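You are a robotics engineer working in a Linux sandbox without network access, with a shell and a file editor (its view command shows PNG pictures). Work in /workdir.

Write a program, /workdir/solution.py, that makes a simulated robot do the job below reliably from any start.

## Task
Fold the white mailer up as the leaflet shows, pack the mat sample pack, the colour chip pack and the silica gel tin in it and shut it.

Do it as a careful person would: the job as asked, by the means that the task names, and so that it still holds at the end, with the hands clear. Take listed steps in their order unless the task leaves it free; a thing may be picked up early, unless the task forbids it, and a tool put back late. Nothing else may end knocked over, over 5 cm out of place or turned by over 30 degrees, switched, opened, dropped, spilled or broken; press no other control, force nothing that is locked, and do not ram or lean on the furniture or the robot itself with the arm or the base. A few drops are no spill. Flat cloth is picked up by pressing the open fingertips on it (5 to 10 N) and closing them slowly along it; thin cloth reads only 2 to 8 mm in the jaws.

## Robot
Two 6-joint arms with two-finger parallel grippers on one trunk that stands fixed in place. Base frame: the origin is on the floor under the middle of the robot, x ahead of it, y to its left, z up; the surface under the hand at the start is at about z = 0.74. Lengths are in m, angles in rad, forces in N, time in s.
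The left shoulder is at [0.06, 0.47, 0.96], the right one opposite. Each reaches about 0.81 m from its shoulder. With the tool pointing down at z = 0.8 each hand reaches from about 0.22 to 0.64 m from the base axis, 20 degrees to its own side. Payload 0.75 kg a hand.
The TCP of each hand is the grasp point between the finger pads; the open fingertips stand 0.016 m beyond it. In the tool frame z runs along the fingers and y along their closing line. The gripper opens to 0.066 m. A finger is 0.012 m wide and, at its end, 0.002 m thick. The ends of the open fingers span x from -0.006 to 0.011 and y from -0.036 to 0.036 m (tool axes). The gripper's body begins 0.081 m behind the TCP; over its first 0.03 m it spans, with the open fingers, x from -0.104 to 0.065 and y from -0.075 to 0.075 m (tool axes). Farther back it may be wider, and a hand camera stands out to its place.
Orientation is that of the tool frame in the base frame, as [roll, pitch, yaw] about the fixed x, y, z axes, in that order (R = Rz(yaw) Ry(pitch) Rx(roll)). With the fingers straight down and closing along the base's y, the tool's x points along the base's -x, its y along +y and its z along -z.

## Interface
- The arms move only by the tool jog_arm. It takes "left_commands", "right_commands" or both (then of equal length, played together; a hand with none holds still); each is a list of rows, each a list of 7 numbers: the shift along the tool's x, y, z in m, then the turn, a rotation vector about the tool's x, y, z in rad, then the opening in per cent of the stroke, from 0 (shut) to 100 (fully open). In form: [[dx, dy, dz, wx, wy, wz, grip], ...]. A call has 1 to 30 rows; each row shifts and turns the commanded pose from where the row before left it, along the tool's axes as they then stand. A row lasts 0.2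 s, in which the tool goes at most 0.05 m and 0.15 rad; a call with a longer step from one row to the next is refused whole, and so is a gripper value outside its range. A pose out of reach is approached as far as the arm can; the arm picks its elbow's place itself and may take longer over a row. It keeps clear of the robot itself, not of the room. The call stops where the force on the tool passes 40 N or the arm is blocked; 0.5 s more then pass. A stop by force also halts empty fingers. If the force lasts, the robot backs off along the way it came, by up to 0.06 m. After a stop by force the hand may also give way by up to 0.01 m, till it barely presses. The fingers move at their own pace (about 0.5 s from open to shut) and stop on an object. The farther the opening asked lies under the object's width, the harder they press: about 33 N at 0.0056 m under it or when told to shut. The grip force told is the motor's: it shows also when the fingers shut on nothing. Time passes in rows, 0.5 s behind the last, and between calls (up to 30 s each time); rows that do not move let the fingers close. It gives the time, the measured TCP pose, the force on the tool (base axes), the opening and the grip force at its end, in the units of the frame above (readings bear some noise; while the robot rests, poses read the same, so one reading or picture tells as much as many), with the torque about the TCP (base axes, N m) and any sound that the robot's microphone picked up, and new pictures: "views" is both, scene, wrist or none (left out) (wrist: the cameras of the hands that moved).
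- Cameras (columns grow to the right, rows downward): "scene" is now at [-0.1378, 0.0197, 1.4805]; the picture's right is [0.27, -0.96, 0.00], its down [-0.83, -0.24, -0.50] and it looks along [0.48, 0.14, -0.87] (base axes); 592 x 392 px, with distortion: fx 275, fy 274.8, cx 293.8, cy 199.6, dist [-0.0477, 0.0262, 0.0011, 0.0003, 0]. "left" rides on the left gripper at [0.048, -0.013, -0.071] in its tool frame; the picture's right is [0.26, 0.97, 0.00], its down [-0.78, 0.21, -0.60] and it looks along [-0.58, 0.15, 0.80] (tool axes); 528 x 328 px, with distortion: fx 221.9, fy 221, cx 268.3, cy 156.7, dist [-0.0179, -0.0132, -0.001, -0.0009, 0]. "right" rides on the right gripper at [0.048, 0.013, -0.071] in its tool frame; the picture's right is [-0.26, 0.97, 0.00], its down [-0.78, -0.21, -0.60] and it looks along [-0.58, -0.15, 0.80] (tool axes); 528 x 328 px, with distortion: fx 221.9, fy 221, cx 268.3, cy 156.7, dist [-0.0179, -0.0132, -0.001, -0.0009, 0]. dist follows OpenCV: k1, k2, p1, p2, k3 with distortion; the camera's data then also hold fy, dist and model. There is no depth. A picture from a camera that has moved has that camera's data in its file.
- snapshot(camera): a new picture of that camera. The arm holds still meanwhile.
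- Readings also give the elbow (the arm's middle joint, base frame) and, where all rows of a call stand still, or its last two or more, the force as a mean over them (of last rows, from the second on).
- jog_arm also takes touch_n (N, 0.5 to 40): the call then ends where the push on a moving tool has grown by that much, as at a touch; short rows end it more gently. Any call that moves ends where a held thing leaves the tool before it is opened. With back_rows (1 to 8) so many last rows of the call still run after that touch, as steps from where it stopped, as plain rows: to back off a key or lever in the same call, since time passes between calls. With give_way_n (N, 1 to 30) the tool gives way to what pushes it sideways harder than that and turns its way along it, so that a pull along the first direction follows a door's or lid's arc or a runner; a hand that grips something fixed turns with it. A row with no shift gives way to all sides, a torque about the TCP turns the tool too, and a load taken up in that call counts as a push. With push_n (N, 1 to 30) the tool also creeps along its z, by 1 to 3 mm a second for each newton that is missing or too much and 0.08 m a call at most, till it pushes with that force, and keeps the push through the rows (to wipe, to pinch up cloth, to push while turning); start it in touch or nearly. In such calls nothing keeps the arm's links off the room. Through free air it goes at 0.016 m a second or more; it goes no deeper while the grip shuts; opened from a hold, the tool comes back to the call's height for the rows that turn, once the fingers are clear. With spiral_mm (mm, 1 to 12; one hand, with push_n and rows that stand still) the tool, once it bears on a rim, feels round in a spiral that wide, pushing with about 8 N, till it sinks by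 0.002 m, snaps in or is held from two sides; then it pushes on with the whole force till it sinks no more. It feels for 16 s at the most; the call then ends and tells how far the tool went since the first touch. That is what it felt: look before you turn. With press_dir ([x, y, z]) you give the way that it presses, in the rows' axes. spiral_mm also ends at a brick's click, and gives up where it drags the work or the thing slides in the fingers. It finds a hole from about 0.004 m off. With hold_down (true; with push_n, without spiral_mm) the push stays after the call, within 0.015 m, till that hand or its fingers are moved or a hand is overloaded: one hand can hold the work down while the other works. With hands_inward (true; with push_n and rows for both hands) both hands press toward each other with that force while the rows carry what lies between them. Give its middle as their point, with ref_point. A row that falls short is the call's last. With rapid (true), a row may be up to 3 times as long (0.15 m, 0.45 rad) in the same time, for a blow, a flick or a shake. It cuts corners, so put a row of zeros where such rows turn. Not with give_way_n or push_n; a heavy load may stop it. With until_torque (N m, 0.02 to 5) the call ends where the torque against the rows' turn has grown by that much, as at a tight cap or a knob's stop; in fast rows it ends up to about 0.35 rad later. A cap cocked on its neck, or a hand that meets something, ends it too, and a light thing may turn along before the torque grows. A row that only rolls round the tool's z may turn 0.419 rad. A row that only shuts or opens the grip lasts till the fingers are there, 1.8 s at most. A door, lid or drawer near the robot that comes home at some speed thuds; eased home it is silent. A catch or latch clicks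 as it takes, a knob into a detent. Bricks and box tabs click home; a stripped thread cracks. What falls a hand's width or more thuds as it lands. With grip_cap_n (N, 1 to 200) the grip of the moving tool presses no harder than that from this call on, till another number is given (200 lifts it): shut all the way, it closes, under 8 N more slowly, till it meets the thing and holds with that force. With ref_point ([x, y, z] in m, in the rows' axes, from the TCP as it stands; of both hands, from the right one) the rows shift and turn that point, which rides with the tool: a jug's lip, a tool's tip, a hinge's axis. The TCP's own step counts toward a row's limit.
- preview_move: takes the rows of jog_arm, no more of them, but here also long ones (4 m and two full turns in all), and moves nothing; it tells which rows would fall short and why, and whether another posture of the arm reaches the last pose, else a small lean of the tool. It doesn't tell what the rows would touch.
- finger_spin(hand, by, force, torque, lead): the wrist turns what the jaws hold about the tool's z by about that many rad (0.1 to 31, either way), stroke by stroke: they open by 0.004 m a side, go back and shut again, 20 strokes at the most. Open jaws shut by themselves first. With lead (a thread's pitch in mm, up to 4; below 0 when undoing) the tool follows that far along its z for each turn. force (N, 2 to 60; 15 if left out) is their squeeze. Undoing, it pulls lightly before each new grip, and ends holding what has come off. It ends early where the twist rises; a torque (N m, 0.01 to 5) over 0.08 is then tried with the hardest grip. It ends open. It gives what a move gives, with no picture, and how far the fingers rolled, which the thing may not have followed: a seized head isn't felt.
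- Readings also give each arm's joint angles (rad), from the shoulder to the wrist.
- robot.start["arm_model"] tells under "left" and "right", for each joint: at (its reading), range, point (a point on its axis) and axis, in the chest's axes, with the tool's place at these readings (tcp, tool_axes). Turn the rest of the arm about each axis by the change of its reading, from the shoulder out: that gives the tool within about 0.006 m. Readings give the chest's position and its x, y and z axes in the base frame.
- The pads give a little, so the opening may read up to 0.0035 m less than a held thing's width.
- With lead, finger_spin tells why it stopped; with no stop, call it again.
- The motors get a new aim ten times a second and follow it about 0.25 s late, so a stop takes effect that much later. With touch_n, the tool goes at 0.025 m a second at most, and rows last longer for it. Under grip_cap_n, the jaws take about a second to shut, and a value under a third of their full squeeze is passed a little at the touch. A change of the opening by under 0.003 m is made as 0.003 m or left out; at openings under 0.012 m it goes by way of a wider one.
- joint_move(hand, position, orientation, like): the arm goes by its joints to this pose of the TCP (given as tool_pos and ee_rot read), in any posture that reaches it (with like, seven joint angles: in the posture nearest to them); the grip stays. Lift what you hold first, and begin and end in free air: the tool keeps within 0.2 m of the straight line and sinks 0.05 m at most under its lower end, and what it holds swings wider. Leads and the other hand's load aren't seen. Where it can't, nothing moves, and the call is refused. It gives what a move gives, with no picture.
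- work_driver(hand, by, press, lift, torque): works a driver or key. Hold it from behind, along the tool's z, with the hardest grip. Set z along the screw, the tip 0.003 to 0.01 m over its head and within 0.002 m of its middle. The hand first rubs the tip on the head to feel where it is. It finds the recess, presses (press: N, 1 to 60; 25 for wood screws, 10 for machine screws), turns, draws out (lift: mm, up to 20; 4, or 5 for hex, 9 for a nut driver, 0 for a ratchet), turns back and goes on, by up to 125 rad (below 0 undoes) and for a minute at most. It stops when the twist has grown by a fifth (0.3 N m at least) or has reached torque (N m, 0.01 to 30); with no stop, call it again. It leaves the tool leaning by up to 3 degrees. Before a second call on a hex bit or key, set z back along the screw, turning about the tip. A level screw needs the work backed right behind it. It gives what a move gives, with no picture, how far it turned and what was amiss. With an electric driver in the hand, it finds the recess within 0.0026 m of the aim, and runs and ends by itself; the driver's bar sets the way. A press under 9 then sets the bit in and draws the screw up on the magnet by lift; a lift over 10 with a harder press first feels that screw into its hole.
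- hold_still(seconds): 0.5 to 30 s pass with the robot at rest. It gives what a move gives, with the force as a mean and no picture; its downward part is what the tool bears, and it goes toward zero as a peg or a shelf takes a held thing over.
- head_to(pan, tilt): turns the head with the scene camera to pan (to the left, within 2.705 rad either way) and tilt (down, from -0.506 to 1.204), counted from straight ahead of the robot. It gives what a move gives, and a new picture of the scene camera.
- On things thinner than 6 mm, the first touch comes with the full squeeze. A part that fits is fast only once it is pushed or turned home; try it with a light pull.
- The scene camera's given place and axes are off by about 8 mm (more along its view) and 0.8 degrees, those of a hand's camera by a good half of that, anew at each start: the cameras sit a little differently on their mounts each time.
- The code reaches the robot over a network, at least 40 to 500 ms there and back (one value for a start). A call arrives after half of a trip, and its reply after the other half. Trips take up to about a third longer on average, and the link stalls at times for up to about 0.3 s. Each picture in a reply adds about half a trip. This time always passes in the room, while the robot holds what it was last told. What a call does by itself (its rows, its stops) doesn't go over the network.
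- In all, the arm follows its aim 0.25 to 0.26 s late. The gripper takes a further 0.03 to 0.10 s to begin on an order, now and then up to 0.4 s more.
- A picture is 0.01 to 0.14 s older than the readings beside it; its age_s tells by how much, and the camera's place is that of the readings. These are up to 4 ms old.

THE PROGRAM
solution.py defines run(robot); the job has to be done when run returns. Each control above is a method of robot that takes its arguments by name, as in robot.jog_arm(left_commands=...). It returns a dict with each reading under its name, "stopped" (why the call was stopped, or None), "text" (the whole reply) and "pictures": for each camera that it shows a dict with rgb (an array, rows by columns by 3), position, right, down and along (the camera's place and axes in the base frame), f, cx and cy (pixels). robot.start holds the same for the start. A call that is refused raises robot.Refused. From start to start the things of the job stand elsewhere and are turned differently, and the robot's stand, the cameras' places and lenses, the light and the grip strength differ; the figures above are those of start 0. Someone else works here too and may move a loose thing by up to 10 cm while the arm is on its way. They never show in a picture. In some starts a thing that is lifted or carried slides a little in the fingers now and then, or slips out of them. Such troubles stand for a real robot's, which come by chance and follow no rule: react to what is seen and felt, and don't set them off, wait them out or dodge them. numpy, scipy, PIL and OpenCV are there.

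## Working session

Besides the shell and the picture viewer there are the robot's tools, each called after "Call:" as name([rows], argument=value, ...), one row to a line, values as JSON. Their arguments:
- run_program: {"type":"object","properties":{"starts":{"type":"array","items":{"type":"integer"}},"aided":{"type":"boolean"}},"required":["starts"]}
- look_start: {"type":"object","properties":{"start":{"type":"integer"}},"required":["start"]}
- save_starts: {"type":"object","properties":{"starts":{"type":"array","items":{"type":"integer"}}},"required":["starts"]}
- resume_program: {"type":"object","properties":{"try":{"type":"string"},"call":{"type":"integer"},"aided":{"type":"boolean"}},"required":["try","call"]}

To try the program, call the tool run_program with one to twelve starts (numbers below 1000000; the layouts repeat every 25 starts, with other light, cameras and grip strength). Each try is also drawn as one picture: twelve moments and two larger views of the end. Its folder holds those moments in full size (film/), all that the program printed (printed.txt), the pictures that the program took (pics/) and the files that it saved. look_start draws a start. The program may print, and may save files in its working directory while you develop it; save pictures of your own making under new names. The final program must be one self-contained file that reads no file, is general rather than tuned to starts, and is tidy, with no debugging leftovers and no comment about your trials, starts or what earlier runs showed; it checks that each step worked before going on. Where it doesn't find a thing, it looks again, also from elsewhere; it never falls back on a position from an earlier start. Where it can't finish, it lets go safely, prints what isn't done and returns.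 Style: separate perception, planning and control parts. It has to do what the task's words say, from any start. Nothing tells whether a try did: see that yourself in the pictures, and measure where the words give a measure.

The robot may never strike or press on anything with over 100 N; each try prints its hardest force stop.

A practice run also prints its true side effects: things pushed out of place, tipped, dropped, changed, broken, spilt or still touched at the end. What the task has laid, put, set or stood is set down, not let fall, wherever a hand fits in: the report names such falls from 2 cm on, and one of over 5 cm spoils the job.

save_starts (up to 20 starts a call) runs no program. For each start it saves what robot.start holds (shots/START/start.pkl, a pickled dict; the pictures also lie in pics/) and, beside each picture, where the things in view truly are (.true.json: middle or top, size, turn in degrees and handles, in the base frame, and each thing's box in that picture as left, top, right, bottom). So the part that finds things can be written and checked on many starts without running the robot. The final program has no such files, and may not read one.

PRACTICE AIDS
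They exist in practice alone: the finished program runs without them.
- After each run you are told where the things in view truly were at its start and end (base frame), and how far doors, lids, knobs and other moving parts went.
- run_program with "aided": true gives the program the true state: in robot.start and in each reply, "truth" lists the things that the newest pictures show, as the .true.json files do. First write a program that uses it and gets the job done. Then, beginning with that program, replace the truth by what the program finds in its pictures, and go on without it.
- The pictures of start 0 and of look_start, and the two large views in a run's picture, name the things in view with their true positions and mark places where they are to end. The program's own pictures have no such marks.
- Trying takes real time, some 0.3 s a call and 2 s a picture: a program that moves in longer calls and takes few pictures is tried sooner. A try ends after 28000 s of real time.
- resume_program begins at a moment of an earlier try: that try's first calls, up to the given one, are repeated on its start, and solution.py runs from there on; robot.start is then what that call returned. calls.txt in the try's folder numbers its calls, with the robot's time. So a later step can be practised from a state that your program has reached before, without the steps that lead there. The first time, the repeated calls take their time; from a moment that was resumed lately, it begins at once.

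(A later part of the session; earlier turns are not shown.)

```bash
cd /workdir && cat src/d_planning.py
```

```text
# ======================================================================================
# Planning
# ======================================================================================

def parked(hand):
    return Goal([0.27, 0.42 * SIDE[hand], 0.98], pointing(-25 * SIDE[hand], 85))


def choose_bend(hand, goals):
    """The wrist's bend with which a path can be followed, and the room that it leaves to the limits."""
    steps = goals[:1] + [between(a, b, share) for a, b in zip(goals, goals[1:]) for share in spaced(
        0, 1, 1 / max(1, np.linalg.norm(b.tip - a.tip) / 0.02, np.linalg.norm(turn_of(a.axes.T @ b.axes)) / 0.08))]
    best = (1, -1.0)
    for bend in (1, -1):
        qs = [posture(hand, step.tip, step.axes, bend) for step in steps]
        if all(q is not None for q in qs) and np.abs(np.diff(qs, axis=0)).max(initial=0) < 0.9:
            qs = np.array(qs)
            room = min(np.min(qs - Q_MIN), np.min(Q_MAX - qs), np.abs(qs[:, 4]).min()) + 0.001 * bend
            best = max(best, (bend, room), key=lambda option: option[1])
    return best


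def hand_cloud(hand, tip, axes, opening):
    return tip + np.vstack([box_points(*box, 0.025) for box in hand_boxes(hand, opening)]) @ axes.T


class Travel:
    """Plans joint moves that keep a hand clear of some points, the table and the robot's deck."""

    MARGIN = 0.03
    DECK = (0.215, 0.835)         # the deck ends at this x, and this is its top

    def __init__(self, hand, opening, obstacles, load=0.0):
        self.hand, self.obstacles, self.boxes = hand, obstacles, hand_boxes(hand, opening)
        if load:
            self.boxes = np.vstack([self.boxes, [[(-load, -0.03, -0.012), (load, 0.03, 0.008)]]])
        self.corners = np.vstack([box_points(*box, 1.0) for box in self.boxes])

    def clearance(self, tip, axes):
        corners, points = tip + self.corners @ axes.T, (self.obstacles - tip) @ axes
        points = points[np.linalg.norm(points - [0, 0, -0.1], axis=1) < 0.19][:, None]
        apart = np.maximum(self.boxes[:, 0] - points, points - self.boxes[:, 1])
        apart = np.linalg.norm(np.maximum(apart, 0), axis=2) + np.minimum(apart.max(2), 0)
        return min(apart.min(initial=1.0), corners[:, 2].min() - TABLE - 0.012,
                   np.maximum(corners[:, 0] - self.DECK[0], corners[:, 2] - self.DECK[1]).min())

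    def risk(self, start, end):
        """The cost of one move between two postures: one, and more for coming close or swinging wide."""
        shares = np.r_[0, spaced(0, 1, 0.09 / max(np.abs(end - start)[:3].max() * 2, np.abs(end - start).max(), 0.3))]
        poses = [forward(self.hand, start + share * (end - start)) for share in shares]
        places = np.array([place for place, _ in poses])
        astray = np.linalg.norm(places - places[0] - shares[:, None] * (places[-1] - places[0]), axis=1).max()
        if astray > 0.17 or places[:, 2].min() < min(places[0, 2], places[-1, 2]) - 0.04:
            return 1e4
        gaps = np.array([self.clearance(place + axes @ TIP, axes) for place, axes in poses])
        wanted = np.clip(min(gaps[0], gaps[-1]) - 0.002, 0.015, self.MARGIN)
        return 1 + np.sum(np.maximum(wanted - gaps, 0) ** 2) / (5 * MM) ** 2

    def around(self, goal, bend):
        """Stations near a goal, farther from the work, each with its posture and the risk between the two."""
        side, home = SIDE[self.hand], posture(self.hand, goal.tip, goal.axes, bend)
        stations = []
        for shift in ((0, 0, 0.07), (0, 0.08 * side, 0.05), (-0.02, 0.03 * side, 0.15), (-0.04, 0.14 * side, 0.14),
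                      (-0.08, 0.08 * side, 0.22)):
            station = goal.but(shift)
            q = posture(self.hand, station.tip, station.axes, bend)
            if home is not None and q is not None:
                stations.append(([(station, bend)], q, self.risk(home, q)))
        return stations

    def plan(self, joints, goal, bend, detour=False):
        """Goals with their wrist bends that lead from a posture to a goal; with detour, by the parking place."""
        end, rest = posture(self.hand, goal.tip, goal.axes, bend), parked(self.hand)
        if end is None:
            raise Trouble(f'the {self.hand} hand does not reach {np.round(goal.tip, 3)}')
        if not detour and self.risk(joints, end) < 1.5:
            return [(goal, bend)]
        place, axes = forward(self.hand, joints)
        exits = [([], joints, 0.0)] + self.around(Goal(place + axes @ TIP, axes), np.copysign(1, joints[4]))
        entries = [([], end, 0.0)] + self.around(goal, bend)
        middle = posture(self.hand, rest.tip, rest.axes)
        out, into = (min([(risk + self.risk(q, middle), legs) for legs, q, risk in stations], key=lambda o: o[0])
                     for stations in (exits, entries))
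        best = (out[0] + into[0], out[1] + [(rest, 1)] + into[1])
        for (first, start, risk), (last, stop, more) in [(a, b) for a in exits for b in entries if not detour]:
            if risk + more + 1 < best[0]:
                best = min(best, (risk + more + self.risk(start, stop), first + last), key=lambda option: option[0])
        return best[1] + [(goal, bend)]


def viewpoint(hand, target, swing, elevation, roll, distance):
    """A goal from which the hand's camera looks at a target, or as near to it as is in reach."""
    side = SIDE[hand]
    axes = pointing(bearing(hand, target) + swing * side, elevation, roll * side)
    eye = target - distance * axes @ [-0.577, 0.153 * side, 0.802]
    tip = eye + axes @ (TIP - [0.048, -0.013 * side, -0.071])
    tip[2] = max(tip[2], TABLE + 0.09)
    for _ in range(20):
        q = posture(hand, tip, axes)
        if q is not None and q[2] > 0.45 and q[4] > 0.25:
            return Goal(tip, axes)
        tip[:2] += 0.015 * unit(shoulder(hand)[:2] - tip[:2])
    return None


def finger_ends(axes, opening, sides=(1, -1)):
    """Corners of the fingers' ends, from the point between them."""
    return np.array([[x * MM, side * (opening / 2 + y * MM), 0.0]
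                     for side in sides for x in (-5.5, 5.5) for y in (0, 2.6)]) @ axes.T


def finger_toward(axes, direction):
    """The side of the finger that lies farther in a direction."""
    return np.sign(axes[:, 1] @ direction)


def touching(point, normal, axes, opening=0.0, sides=(1, -1)):
    """A goal with the ends of these fingers on the surface through a point."""
    ends = finger_ends(axes, opening, sides)
    middle = ends.mean(0)
    return Goal(point - middle - normal * np.min((ends - middle) @ normal), axes, opening)


def pressing(point, axes, opening=0.0):
    """Goals that set the fingertips on a level surface."""
    return [touching(point + UP * height * MM, UP, axes, opening) for height in (30, 5, -1.5)]


# ------------------------------------------------------------------------- working a crease

MARK, HAND_AT = {1: '+', -1: '-'}, {1: 'right', -1: 'left'}
CREASE_STRENGTH = 1.15          # N m for each metre of crease while it gives
CREASE_LENGTH = {'front': 189, 'back': 189, 'lid': 175, 'tuck': 165, 'front ear': 57, 'back ear': 57,
                 'wing': 92, 'outer': 107, 'top': 99, 'inner': 99}


def crease_torque(name):
    return CREASE_STRENGTH * CREASE_LENGTH[name.rstrip('+-')] * MM


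def resting(fold):
    """The fold to which a crease springs back after it was held there."""
    return 0.595 * fold


def outer_normal(shape, name):
    return -shape.frame(name)[1][:, 2]


def push_on(shape, name, point, crease):
    """The force square on a panel's outer face that makes a crease give."""
    inward = -outer_normal(shape, name)
    panel = PANELS[crease]
    lever = np.cross(point - shape.at(panel.pivot, crease), inward) @ shape.frame(crease)[1] @ panel.axis
    return inward * crease_torque(crease) / max(lever, 0.025)


def on_face(shape, name, place, axes, opening=0.0, sides=(1, -1)):
    """A goal with fingertips behind a place on a panel's outer face, and the fingers just touching the panel."""
    normal = outer_normal(shape, name)
    goal = touching(shape.at([*place, 0], name), normal, axes, opening, sides)
    rim = (shape.at(np.c_[RIMS[name][0], np.zeros(len(RIMS[name][0]))], name) - goal.tip) @ axes / MM
    gap, half = 0.0, opening / 2 / MM
    for side in sides:
        faces = np.array([[0, 0, 1], [0, 0, -1], [-1, 0, 0.34], [1, 0, 0.21], [0, side, 0.41], [0, -side, -0.085]])
        depths = [0, 97, 5.5, 5.5, half + 2.6, -half] - rim @ faces.T
        rates = faces @ (normal @ axes) + 1e-9
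        leaving = np.min(np.where(rates < 0, -depths / rates, np.inf), 1)
        entering = np.max(np.where(rates > 0, -depths / rates, -np.inf), 1)
        gap = np.max(leaving[entering < leaving], initial=gap)
    return goal.but(normal * gap * MM)


def pinching(foot, outward, upright, tilt, span):
    """A goal with one fingertip at foot and the other that far outward, raised by tilt degrees."""
    axes = turn(np.cross(outward, UP) * np.radians(tilt)) @ upright
    return Goal(foot + axes[:, 1] * finger_toward(axes, outward) * span / 2, axes, span)


def blend(*keys, step=7.0):
    """Rows of numbers that lead through the key rows, their first number in small steps."""
    keys = np.array(keys, float)
    return np.vstack([keys[:1]] + [a + share * (b - a) for a, b in zip(keys, keys[1:])
                                   for share in spaced(0, 1, step / max(abs(b[0] - a[0]), 1e-6))[:, None]])


def sided(box, s, azimuth, elevation, roll, lean=0.0):
    """Tool axes for work on the + side, or their mirror image for the - side, leaning away from the lid."""
    return turn(box.axes[:, 0] * np.radians(lean)) @ box.tool(90 + s * (azimuth - 90), elevation, s * roll)


class Stroke:
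    """A fingertip's way while it bends a crease: goals with the folds that they are to bring about."""

    def __init__(self, hand, crease, away):
        self.hand, self.crease, self.away = hand, crease, away
        self.folds, self.goals = [], []

    def add(self, shape, name, goal, crease=None, squeeze=0.0):
        """Append a goal; its push grows over the first degrees to what makes the crease give."""
        self.folds.append(shape.folds[self.crease])
        share = min(1.0, (self.folds[-1] - self.folds[0]) / 25)
        along = shape.frame(name)[1] @ PANELS[name].outward
        self.goals.append(goal.but(push=0.85 * share * push_on(shape, name, goal.tip, crease or self.crease)
                                   - squeeze * along))

    def way_in(self):
        first = self.goals[0].but(push=np.zeros(3))
        return [first.but(self.away + UP * 0.07), first.but(self.away + UP * 0.015), first.but(self.away), first]

    def way_back(self):
        """Back along the way until the flap has sprung back."""
        rest = resting(self.folds[-1])
        return [goal.but(push=goal.push * np.clip((fold - rest) / (self.folds[-1] - rest), 0, 1))
                for fold, goal in zip(self.folds[::-1], self.goals[::-1]) if fold > rest - 22][1::2]


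def stretch(keys, start, end, step=7.0):
    """Rows for folds from start to end, the other numbers read off between the key rows."""
    keys, folds = np.array(keys, float), np.r_[start, spaced(start, end, step)]
    return np.column_stack([folds] + [np.interp(folds, keys[:, 0], column) for column in keys.T[1:]])


def flap_stroke(box, s, crease, name, keys, start, end, away, squeeze=0.0):
    """Bend a crease by the outer face of a panel, with the finger that lies on that side.

    Each key row gives a fold, the place on the panel, the tool's azimuth, elevation and roll, and the opening.
    """
    stroke = Stroke(HAND_AT[s], crease, box.axes @ np.multiply(away, [s, 1, 1]) * MM)
    for fold, x, y, azimuth, elevation, roll, opening in stretch(keys, start, end):
        shape, axes = box.folded({crease: fold}), sided(box, s, azimuth, elevation, roll)
        side = finger_toward(axes, outer_normal(shape, name))
        goal = on_face(shape, name, (s * x, y), axes, opening * MM, [side] if opening else (1, -1))
        stroke.add(shape, name, goal, crease, squeeze * np.clip((55 - fold) / 20, 0, 1))
    return stroke


def front_stroke(box):
    keys = ((10, 40, -108, 92, 68, -90, 66), (30, 40, -102, 95, 66, -90, 66), (60, 40, -100, 100, 64, -90, 45),
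            (95, 40, -100, 105, 62, -90, 38))
    return flap_stroke(box, 1, 'front', 'front', keys, box.folds['front'], 149, (0, -9, 0), 5.0)


def back_stroke(box, start, end):
    """Raise the back wall by the lid, with the fingers astride its wing."""
    keys = ((9, 72, 178, 165, 30, 70, 66), (20, 72, 178, 170, 24, 60, 66), (35, 72, 178, 180, 18, 58, 66),
            (50, 72, 178, 188, 16, 45, 66), (75, 68, 180, 200, 26, 20, 66), (100, 60, 182, 205, 34, 5, 66),
            (149, 60, 182, 205, 36, 0, 66))
    return flap_stroke(box, 1, 'back', 'lid', keys, start, end, (85, 0, 0))


def ear_stroke(box, wall, s):
    name = wall + ' ear' + MARK[s]
    keys = {'front': ((0, 130, -76, 168, 46, 0, 0), (140, 130, -76, 166, 45, 0, 0)),
            'back': ((0, 132, 74, 182, 41, -125, 0), (60, 130, 76, 168, 45, -100, 0), (140, 130, 76, 166, 39, -100, 0))}
    return flap_stroke(box, s, name, name, keys[wall], box.folds[name] - 10, 142, (30, 5 * np.sign(keys[wall][0][2]), 0))


def side_names(s):
    return [name + MARK[s] for name in ('outer', 'top', 'inner')]


def raising_stroke(box, s):
    """Scoop a side wall up with the outer finger, and start its roll."""
    outer, top, inner = side_names(s)
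    stroke, bent = Stroke(HAND_AT[s], outer, box.axes @ [0.009 * s, 0, 0]), box.folds[inner]
    for _, *folds, depth, elevation, roll, lean, opening in blend(
            (0, 0, 0, bent, 0.4 * bent, 67, -70, 2, 60), (25, 12, 6, max(bent, 27), 14, 66, -72, 6, 60),
            (100, 90, 8, 29, 20, 65, -78, 10, 50), (120, 91, 12, 45, 19, 62, -82, 10, 36),
            (140, 90, 12, 66, 18, 62, -84, 10, 30)):
        shape, axes = box.folded(dict(zip((outer, top, inner), folds))), sided(box, s, 180, elevation, roll, lean)
        goal = on_face(shape, inner, ((224.7 - depth) * s, 0), axes, opening * MM,
                       [finger_toward(axes, s * box.axes[:, 0])])
        stroke.add(shape, inner, goal, outer if folds[0] < 90 else top, 3.5 * np.clip(2 - folds[0] / 15, 0, 1))
    return stroke


def rolling_stroke(box, s):
    """Push a raised side wall over and down with the inner finger, while the outer one backs it."""
    names, outward = side_names(s), s * box.axes[:, 0]
    rest = [box.folds[name] for name in names]
    stroke = Stroke(HAND_AT[s], names[0], 0.02 * outer_normal(box, names[2]))
    for _, *folds, reach, elevation, slack in blend(
            (0, *rest, 40, 56, 25), (45, 89, rest[1] + 3, rest[2] + 8, 40, 61, 15),
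            (80, 90, max(rest[1] + 5, 11), max(rest[2] + 10, 79), 40, 66, 3),
            (110, 90, max(rest[1], 22), 120 - max(rest[1], 22), 40, 72, 0), (140, 90, 55, 95, 42, 80, 0),
            (165, 90, 88, 86, 45, 88, 0)):
        shape, axes = box.folded(dict(zip(names, folds))), sided(box, s, 180, elevation, -90, 12)
        side = finger_toward(axes, -outward)
        pusher = on_face(shape, names[2], ((166.2 + reach) * s, 0), axes, 0.0, [side]).tip
        across, normal = -side * axes[:, 1], outer_normal(shape, names[0])
        room = (shape.at([130 * s, 0, 0], names[0]) - pusher) @ normal + slack * MM
        opening = np.clip(room / max(across @ normal, 0.1), 0.013, STROKE)
        stroke.add(shape, names[2], Goal(pusher + across * opening / 2, axes, opening), names[2])
        backing = 5.0 * np.clip((sum(folds) - 180) / 50, 0, 1)
        stroke.goals[-1].push -= backing * outward
    return stroke


# ----------------------------------------------------------------------- carrying a pack

def gripping(pack, half_turns, lean):
    """A goal with the open fingertips beside a pack's long sides, leaning along its length."""
    axes = pointing(np.degrees(pack.yaw) + 180 * half_turns, 90 - lean)
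    return Goal(pack.origin + UP * (4 + 5 * np.sin(np.radians(abs(lean)))) * MM, axes, STROKE)


def plan_carry(hand, pack, target, leans=(0, 10, -10, 20, -20, 30, -30, 40, -40)):
    """Grips on a pack where it lies and where it is to lie: the most upright ones that leave the arm room."""
    best = (0.0, None)
    for lean in leans:
        rooms = [max((choose_bend(hand, [grip.but(UP * 0.09), grip])[1], half_turns)
                     for half_turns in (0, 1) for grip in [gripping(place, half_turns, lean)])
                 for place in (pack, target)]
        merit = min(rooms[0][0], rooms[1][0], 0.35) * (1 - abs(lean) / 100)
        if merit > best[0]:
            best = (merit, (lean, rooms[0][1], rooms[1][1]))
    return best[1]


# ------------------------------------------------------------------ sliding the flat blank

BENCH = (0.415, 0.0, -np.pi / 2)          # where the mailer is worked on: lid away from the robot
BALANCE = np.array([0.0, 70.0, 0.0])     # the blank is turned about this place


def slid(blank, target, share):
    """The blank that share of the way to a target pose."""
    yaw = blank.yaw + share * wrap(target.yaw - blank.yaw)
    middle = (1 - share) * blank.at(BALANCE) + share * target.at(BALANCE)
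    return blank.placed(*(middle - rot_z(yaw) @ BALANCE * MM)[:2], yaw)


def plan_slide(blank, target):
    """A place on the blank for each hand's fingertips, and the blank's poses as far as they take it."""
    tools = {hand: pointing(-85 * SIDE[hand], 66) for hand in SIDE}
    poses = [slid(blank, target, share) for share in np.linspace(0, 1, 13)]
    best = (0, 0.0, None)
    for middle in (10, 45):
        for angle in np.radians(np.arange(0, 360, 10)):
            arm = 98 * np.array([np.cos(angle), np.sin(angle), 0])
            places = {hand: [0, middle, CARD] + SIDE[hand] * arm for hand in SIDE}
            count, squareness = 0, np.inf
            for pose in poses:
                tips = {hand: pose.at(places[hand]) for hand in SIDE}
                apart = tips['left'][1] - tips['right'][1]
                if apart < 0.15 or any(tip[0] < 0.275 or posture(hand, tip, tools[hand]) is None
                                       for hand, tip in tips.items()):
                    break
                count, squareness = count + 1, min(squareness, apart)
            best = max(best, (count, squareness - middle * 1e-4, places), key=lambda option: option[:2])
    if best[0] < 2:
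        raise Trouble('the blank lies out of reach')
    return best[2], tools, poses[:best[0]]
```

```bash
cd /workdir && cat src/a_geometry.py
```

```text
"""Fold a roll-end mailer from its flat blank, pack three things in it and shut it.

Parts: geometry (arms and mailer), perception, control, planning and the job itself.
Lengths are in metres and angles in radians, except in the mailer's own frame, where
places are given in millimetres and folds in degrees.
"""
import cv2
import numpy as np
from scipy.ndimage import gaussian_filter, map_coordinates
from scipy.optimize import least_squares
from scipy.spatial.transform import Rotation

# ======================================================================================
# Geometry
# ======================================================================================

MM = 0.001
TABLE = 0.74
UP = np.array([0.0, 0.0, 1.0])
SIDE = {'left': 1.0, 'right': -1.0}
OTHER = {'left': 'right', 'right': 'left'}


class Trouble(Exception):
    """A step cannot be done as planned."""


def rot_x(angle):
    c, s = np.cos(angle), np.sin(angle)
    return np.array([[1, 0, 0], [0, c, -s], [0, s, c]])


def rot_y(angle):
    c, s = np.cos(angle), np.sin(angle)
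    return np.array([[c, 0, s], [0, 1, 0], [-s, 0, c]])


def rot_z(angle):
    c, s = np.cos(angle), np.sin(angle)
    return np.array([[c, -s, 0], [s, c, 0], [0, 0, 1]])


def turn(vector):
    """The rotation matrix of a rotation vector."""
    return cv2.Rodrigues(np.array(vector, float))[0]


def turn_of(matrix):
    return Rotation.from_matrix(matrix).as_rotvec()


def unit(vectors):
    vectors = np.asarray(vectors, float)
    return vectors / np.maximum(np.linalg.norm(vectors, axis=-1, keepdims=True), 1e-12)


def wrap(angle):
    return (angle + np.pi) % (2 * np.pi) - np.pi


def spaced(start, end, step):
    """Even values from start (left out) to end, at most one step apart."""
    return np.linspace(start, end, max(1, int(np.ceil(abs(end - start) / step))) + 1)[1:]


# ------------------------------------------------------------------------------ the arms

Q_MIN = np.array([-3.0, -1.78, 0.1, -2.95, -1.75, -2.95])
Q_MAX = np.array([3.0, 1.18, 3.05, 2.95, 2.12, 2.95])
UPPER_ARM, FOREARM, HAND = np.array([0.05955, 0.0, 0.3]), 0.3, 0.1998
FLANGE = np.array([[0, 0, 1.0], [0, 1.0, 0], [-1.0, 0, 0]])
TIP = np.array([3.7, 0.0, 15.5]) * MM        # middle between the fingers' ends, from the TCP
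STROKE = 66 * MM


def shoulder(hand):
    return np.array([0.06, 0.47 * SIDE[hand], 0.96])


def linkage(hand, q):
    """TCP, tool axes, and each joint's axis with a point on it."""
    mirror, base = -SIDE[hand], shoulder(hand)
    waist = rot_z(mirror * q[0])
    upper = waist @ rot_y(q[1])
    elbow = base + upper @ UPPER_ARM
    fore = upper @ rot_y(q[2] - np.pi / 2)
    wrist = elbow + fore[:, 0] * FOREARM
    rolled = fore @ rot_x(mirror * q[3])
    bent = rolled @ rot_y(q[4])
    axes = np.array([mirror * UP, waist[:, 1], waist[:, 1], mirror * fore[:, 0], rolled[:, 1],
                     mirror * bent[:, 0]])
    return (wrist + bent[:, 0] * HAND, bent @ rot_x(mirror * q[5]) @ FLANGE, axes,
            np.array([base, base, elbow, wrist, wrist, wrist]))


def forward(hand, q):
    return linkage(hand, q)[:2]


def inverse(hand, tcp, axes, bend=1):
    """Joint angles for a tool pose, or None beyond the reach; bend is the sign of the wrist's bend."""
    mirror = -SIDE[hand]
    wrist = tcp - axes[:, 2] * HAND - shoulder(hand)
    out, far, upper = np.hypot(*wrist[:2]), np.linalg.norm(wrist), np.linalg.norm(UPPER_ARM)
    cosine = (upper ** 2 + far ** 2 - FOREARM ** 2) / (2 * upper * far)
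    if abs(cosine) >= 1:
        return None
    rise = np.arctan2(wrist[2], out) + np.arccos(cosine)
    q1 = mirror * np.arctan2(wrist[1], wrist[0])
    q2 = np.arctan2(UPPER_ARM[2], UPPER_ARM[0]) - rise
    q3 = np.pi / 2 - q2 - np.arctan2(wrist[2] - upper * np.sin(rise), out - upper * np.cos(rise))
    rest = (rot_z(mirror * q1) @ rot_y(q2 + q3 - np.pi / 2)).T @ axes @ FLANGE.T
    return np.array([q1, q2, q3, mirror * np.arctan2(bend * rest[1, 0], -bend * rest[2, 0]),
                     bend * np.arccos(np.clip(rest[0, 0], -1, 1)),
                     mirror * np.arctan2(bend * rest[0, 1], bend * rest[0, 2])])


def posture(hand, tip, axes, bend=1):
    """Joint angles for a pose of the fingertips, within range and with the wrist not straight, or None."""
    q = inverse(hand, tip - axes @ TIP, axes, bend)
    return q if q is not None and np.all(q > Q_MIN) and np.all(q < Q_MAX) and abs(q[4]) > 0.13 else None


def pointing(azimuth, elevation, roll=0.0):
    """Tool axes, from degrees. Without roll the fingers close level and the camera hangs below."""
    azimuth, elevation, roll = np.radians([azimuth, elevation, roll])
    return rot_z(azimuth) @ rot_y(elevation) @ rot_x(roll) @ FLANGE


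def bearing(hand, point):
    """Azimuth in degrees from a hand's shoulder to a point."""
    way = np.asarray(point)[:2] - shoulder(hand)[:2]
    return np.degrees(np.arctan2(way[1], way[0]))


def finger_corners(opening, side, length=35.0):
    """Corners of one finger in the tool frame: four at its end, then four farther back."""
    part = length / 35.0
    rings = ((0.0, (-1.1, 8.6), (0.0, 0.94)),
             (length, (-1.1 - 12.0 * part, 8.6 + 7.3 * part), (3.0 * part, 0.94 + 14.6 * part)))
    return np.array([[x * MM, side * (opening / 2 + y * MM), TIP[2] - back * MM]
                     for back, xs, ys in rings for x in xs for y in ys])


def hand_boxes(hand, opening):
    """Lowest and highest corners of boxes round a hand, in its tool's axes and from its fingertips."""
    half, eye = opening / 2 / MM, -13 * SIDE[hand]
    return np.array([[(-14, -half - 14, -12), (16, half + 14, 16)], [(-29, -half - 27, -81), (25, half + 27, -12)],
                     [(-30, -76, -104), (24, 76, -76)], [(24, eye - 14, -102), (65, eye + 14, -72)],
                     [(-112, -24, -135), (10, 24, -83)], [(-32, -32, -220), (32, 32, -132)]]) * MM - TIP


def box_points(low, high, step):
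    """Points all through a box, its corners among them."""
    return np.stack(np.meshgrid(*[np.r_[a, spaced(a, b, step)] for a, b in zip(low, high)]), -1).reshape(-1, len(low))


# ---------------------------------------------------------------------------- the mailer
# Its frame: X along the base's long side, Y toward the lid, Z up from the table.

CARD = 3.0


class Panel:
    """A rigid piece of the blank: its outline when flat, and the crease that it hangs on."""

    def __init__(self, parent, crease, outward, outline):
        self.parent = parent
        self.outward = np.array([*outward, 0.0])
        self.pivot = self.outward * crease + UP * CARD / 2
        self.axis = np.cross(self.outward, UP)
        outline = np.array(outline, float)
        area = np.sum(outline[:, 0] * np.roll(outline[:, 1], -1) - outline[:, 1] * np.roll(outline[:, 0], -1))
        self.outline = outline if area > 0 else outline[::-1]
        sides = unit(np.roll(self.outline, -1, 0) - self.outline)
        self.inward = np.c_[-sides[:, 1], sides[:, 0]]
        grid = box_points(outline.min(0), outline.max(0), 14)
        grid = np.vstack([outline, grid[self.depth(grid) > -2]])
        self.points = np.c_[grid, np.full(len(grid), CARD / 2)]

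    def depth(self, places):
        """How far places lie within the outline; below zero they lie outside."""
        return np.min(places @ self.inward.T - np.sum(self.outline * self.inward, 1), -1)


def cut_blank():
    """The panels by name, parents first. A name ends in + or - for the side of X."""
    def both_sides(half):
        return half + [(-x, y) for x, y in reversed(half)]

    def band(x0, x1, y0, y1):
        return [(x0, -y0), (x1, -y1), (x1, y1), (x0, y0)]

    panels = {
        'base': Panel(None, 0, (0, 1), both_sides([(98, -52.5), (98, 52.5)])),
        'front': Panel('base', 52.5, (0, -1), both_sides([(94.5, -52.5), (94.5, -112.7)])),
        'back': Panel('base', 52.5, (0, 1), both_sides([(94.5, 52.5), (94.5, 113.5)])),
        'lid': Panel('back', 113.5, (0, 1), both_sides([(87.3, 113.5), (87.3, 214.8)])),
        'tuck': Panel('lid', 214.8, (0, 1), both_sides([(82.4, 214.8), (82.4, 246), (79.5, 257),
                                                        (71.4, 265), (60.4, 268)])),
    }
    ear = [(94.7, 54.5), (140, 55.5), (142.7, 58), (142.7, 95.7), (117.5, 110), (94.7, 111.3)]
    wing = [(87.3, 115.5), (100, 118.5), (112, 127.5), (125, 141), (138.5, 158.5), (138, 189.5), (87.3, 207.3)]
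    for mark, s in (('+', 1), ('-', -1)):
        for name, parent, crease, outline in (
                ('front ear', 'front', 94.7, [(x, -y) for x, y in ear]),
                ('back ear', 'back', 94.7, ear),
                ('wing', 'lid', 87.3, wing),
                ('outer', 'base', 98.2, band(98.2, 159.4, 53.8, 53.8)),
                ('top', 'outer' + mark, 159.4, band(159.4, 166.2, 49.7, 49.5)),
                ('inner', 'top' + mark, 166.2, band(166.2, 224.7, 49.5, 47))):
            panels[name + mark] = Panel(parent, crease, (s, 0), [(s * x, y) for x, y in outline])
    return panels


PANELS = cut_blank()


class Mailer:
    """Where the mailer stands and how far each crease is folded."""

    def __init__(self, x, y, yaw, folds=None):
        self.x, self.y, self.yaw = x, y, yaw
        self.folds = {name: 0.0 for name in PANELS if name != 'base'} | (folds or {})
        self.origin, self.axes = np.array([x, y, TABLE]), rot_z(yaw)
        self._frames = {'base': (self.origin, self.axes)}

    def folded(self, folds):
        return Mailer(self.x, self.y, self.yaw, self.folds | folds)

    def placed(self, x, y, yaw):
        return Mailer(x, y, yaw, self.folds)

    def frame(self, name):
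        """Origin and axes of the flat blank's frame as this panel carries it."""
        if name not in self._frames:
            panel = PANELS[name]
            origin, axes = self.frame(panel.parent)
            swing = turn(panel.axis * np.radians(self.folds[name]))
            self._frames[name] = origin + axes @ (panel.pivot - swing @ panel.pivot) * MM, axes @ swing
        return self._frames[name]

    def at(self, places, name='base'):
        """Robot coordinates of places given on a panel of the flat blank."""
        origin, axes = self.frame(name)
        return origin + np.asarray(places, float) @ axes.T * MM

    def local(self, points, name='base'):
        origin, axes = self.frame(name)
        return (np.asarray(points) - origin) @ axes / MM

    def face(self, name, height=CARD):
        outline = PANELS[name].outline
        return self.at(np.c_[outline, np.full(len(outline), height)], name)

    def cloud(self):
        return np.vstack([self.at(panel.points, name) for name, panel in PANELS.items()])

    def tool(self, azimuth, elevation, roll=0.0):
        """Tool axes with the azimuth counted from the mailer's X."""
        return self.axes @ pointing(azimuth, elevation, roll)


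# ------------------------------------------------------------------------ the things to pack

PACK_SIZES = {'mat sample pack': (130, 55, 16), 'colour chip pack': (100, 50, 16), 'silica gel tin': (65, 40, 16)}


class Pack:
    """A box-shaped thing that lies flat, its underside at the height floor, its length along yaw."""

    def __init__(self, name, x, y, yaw, floor=TABLE):
        self.name, self.x, self.y, self.yaw, self.floor = name, x, y, yaw, floor
        self.size = np.array(PACK_SIZES[name]) * MM
        self.origin, self.axes = np.array([x, y, floor]), rot_z(yaw)
```

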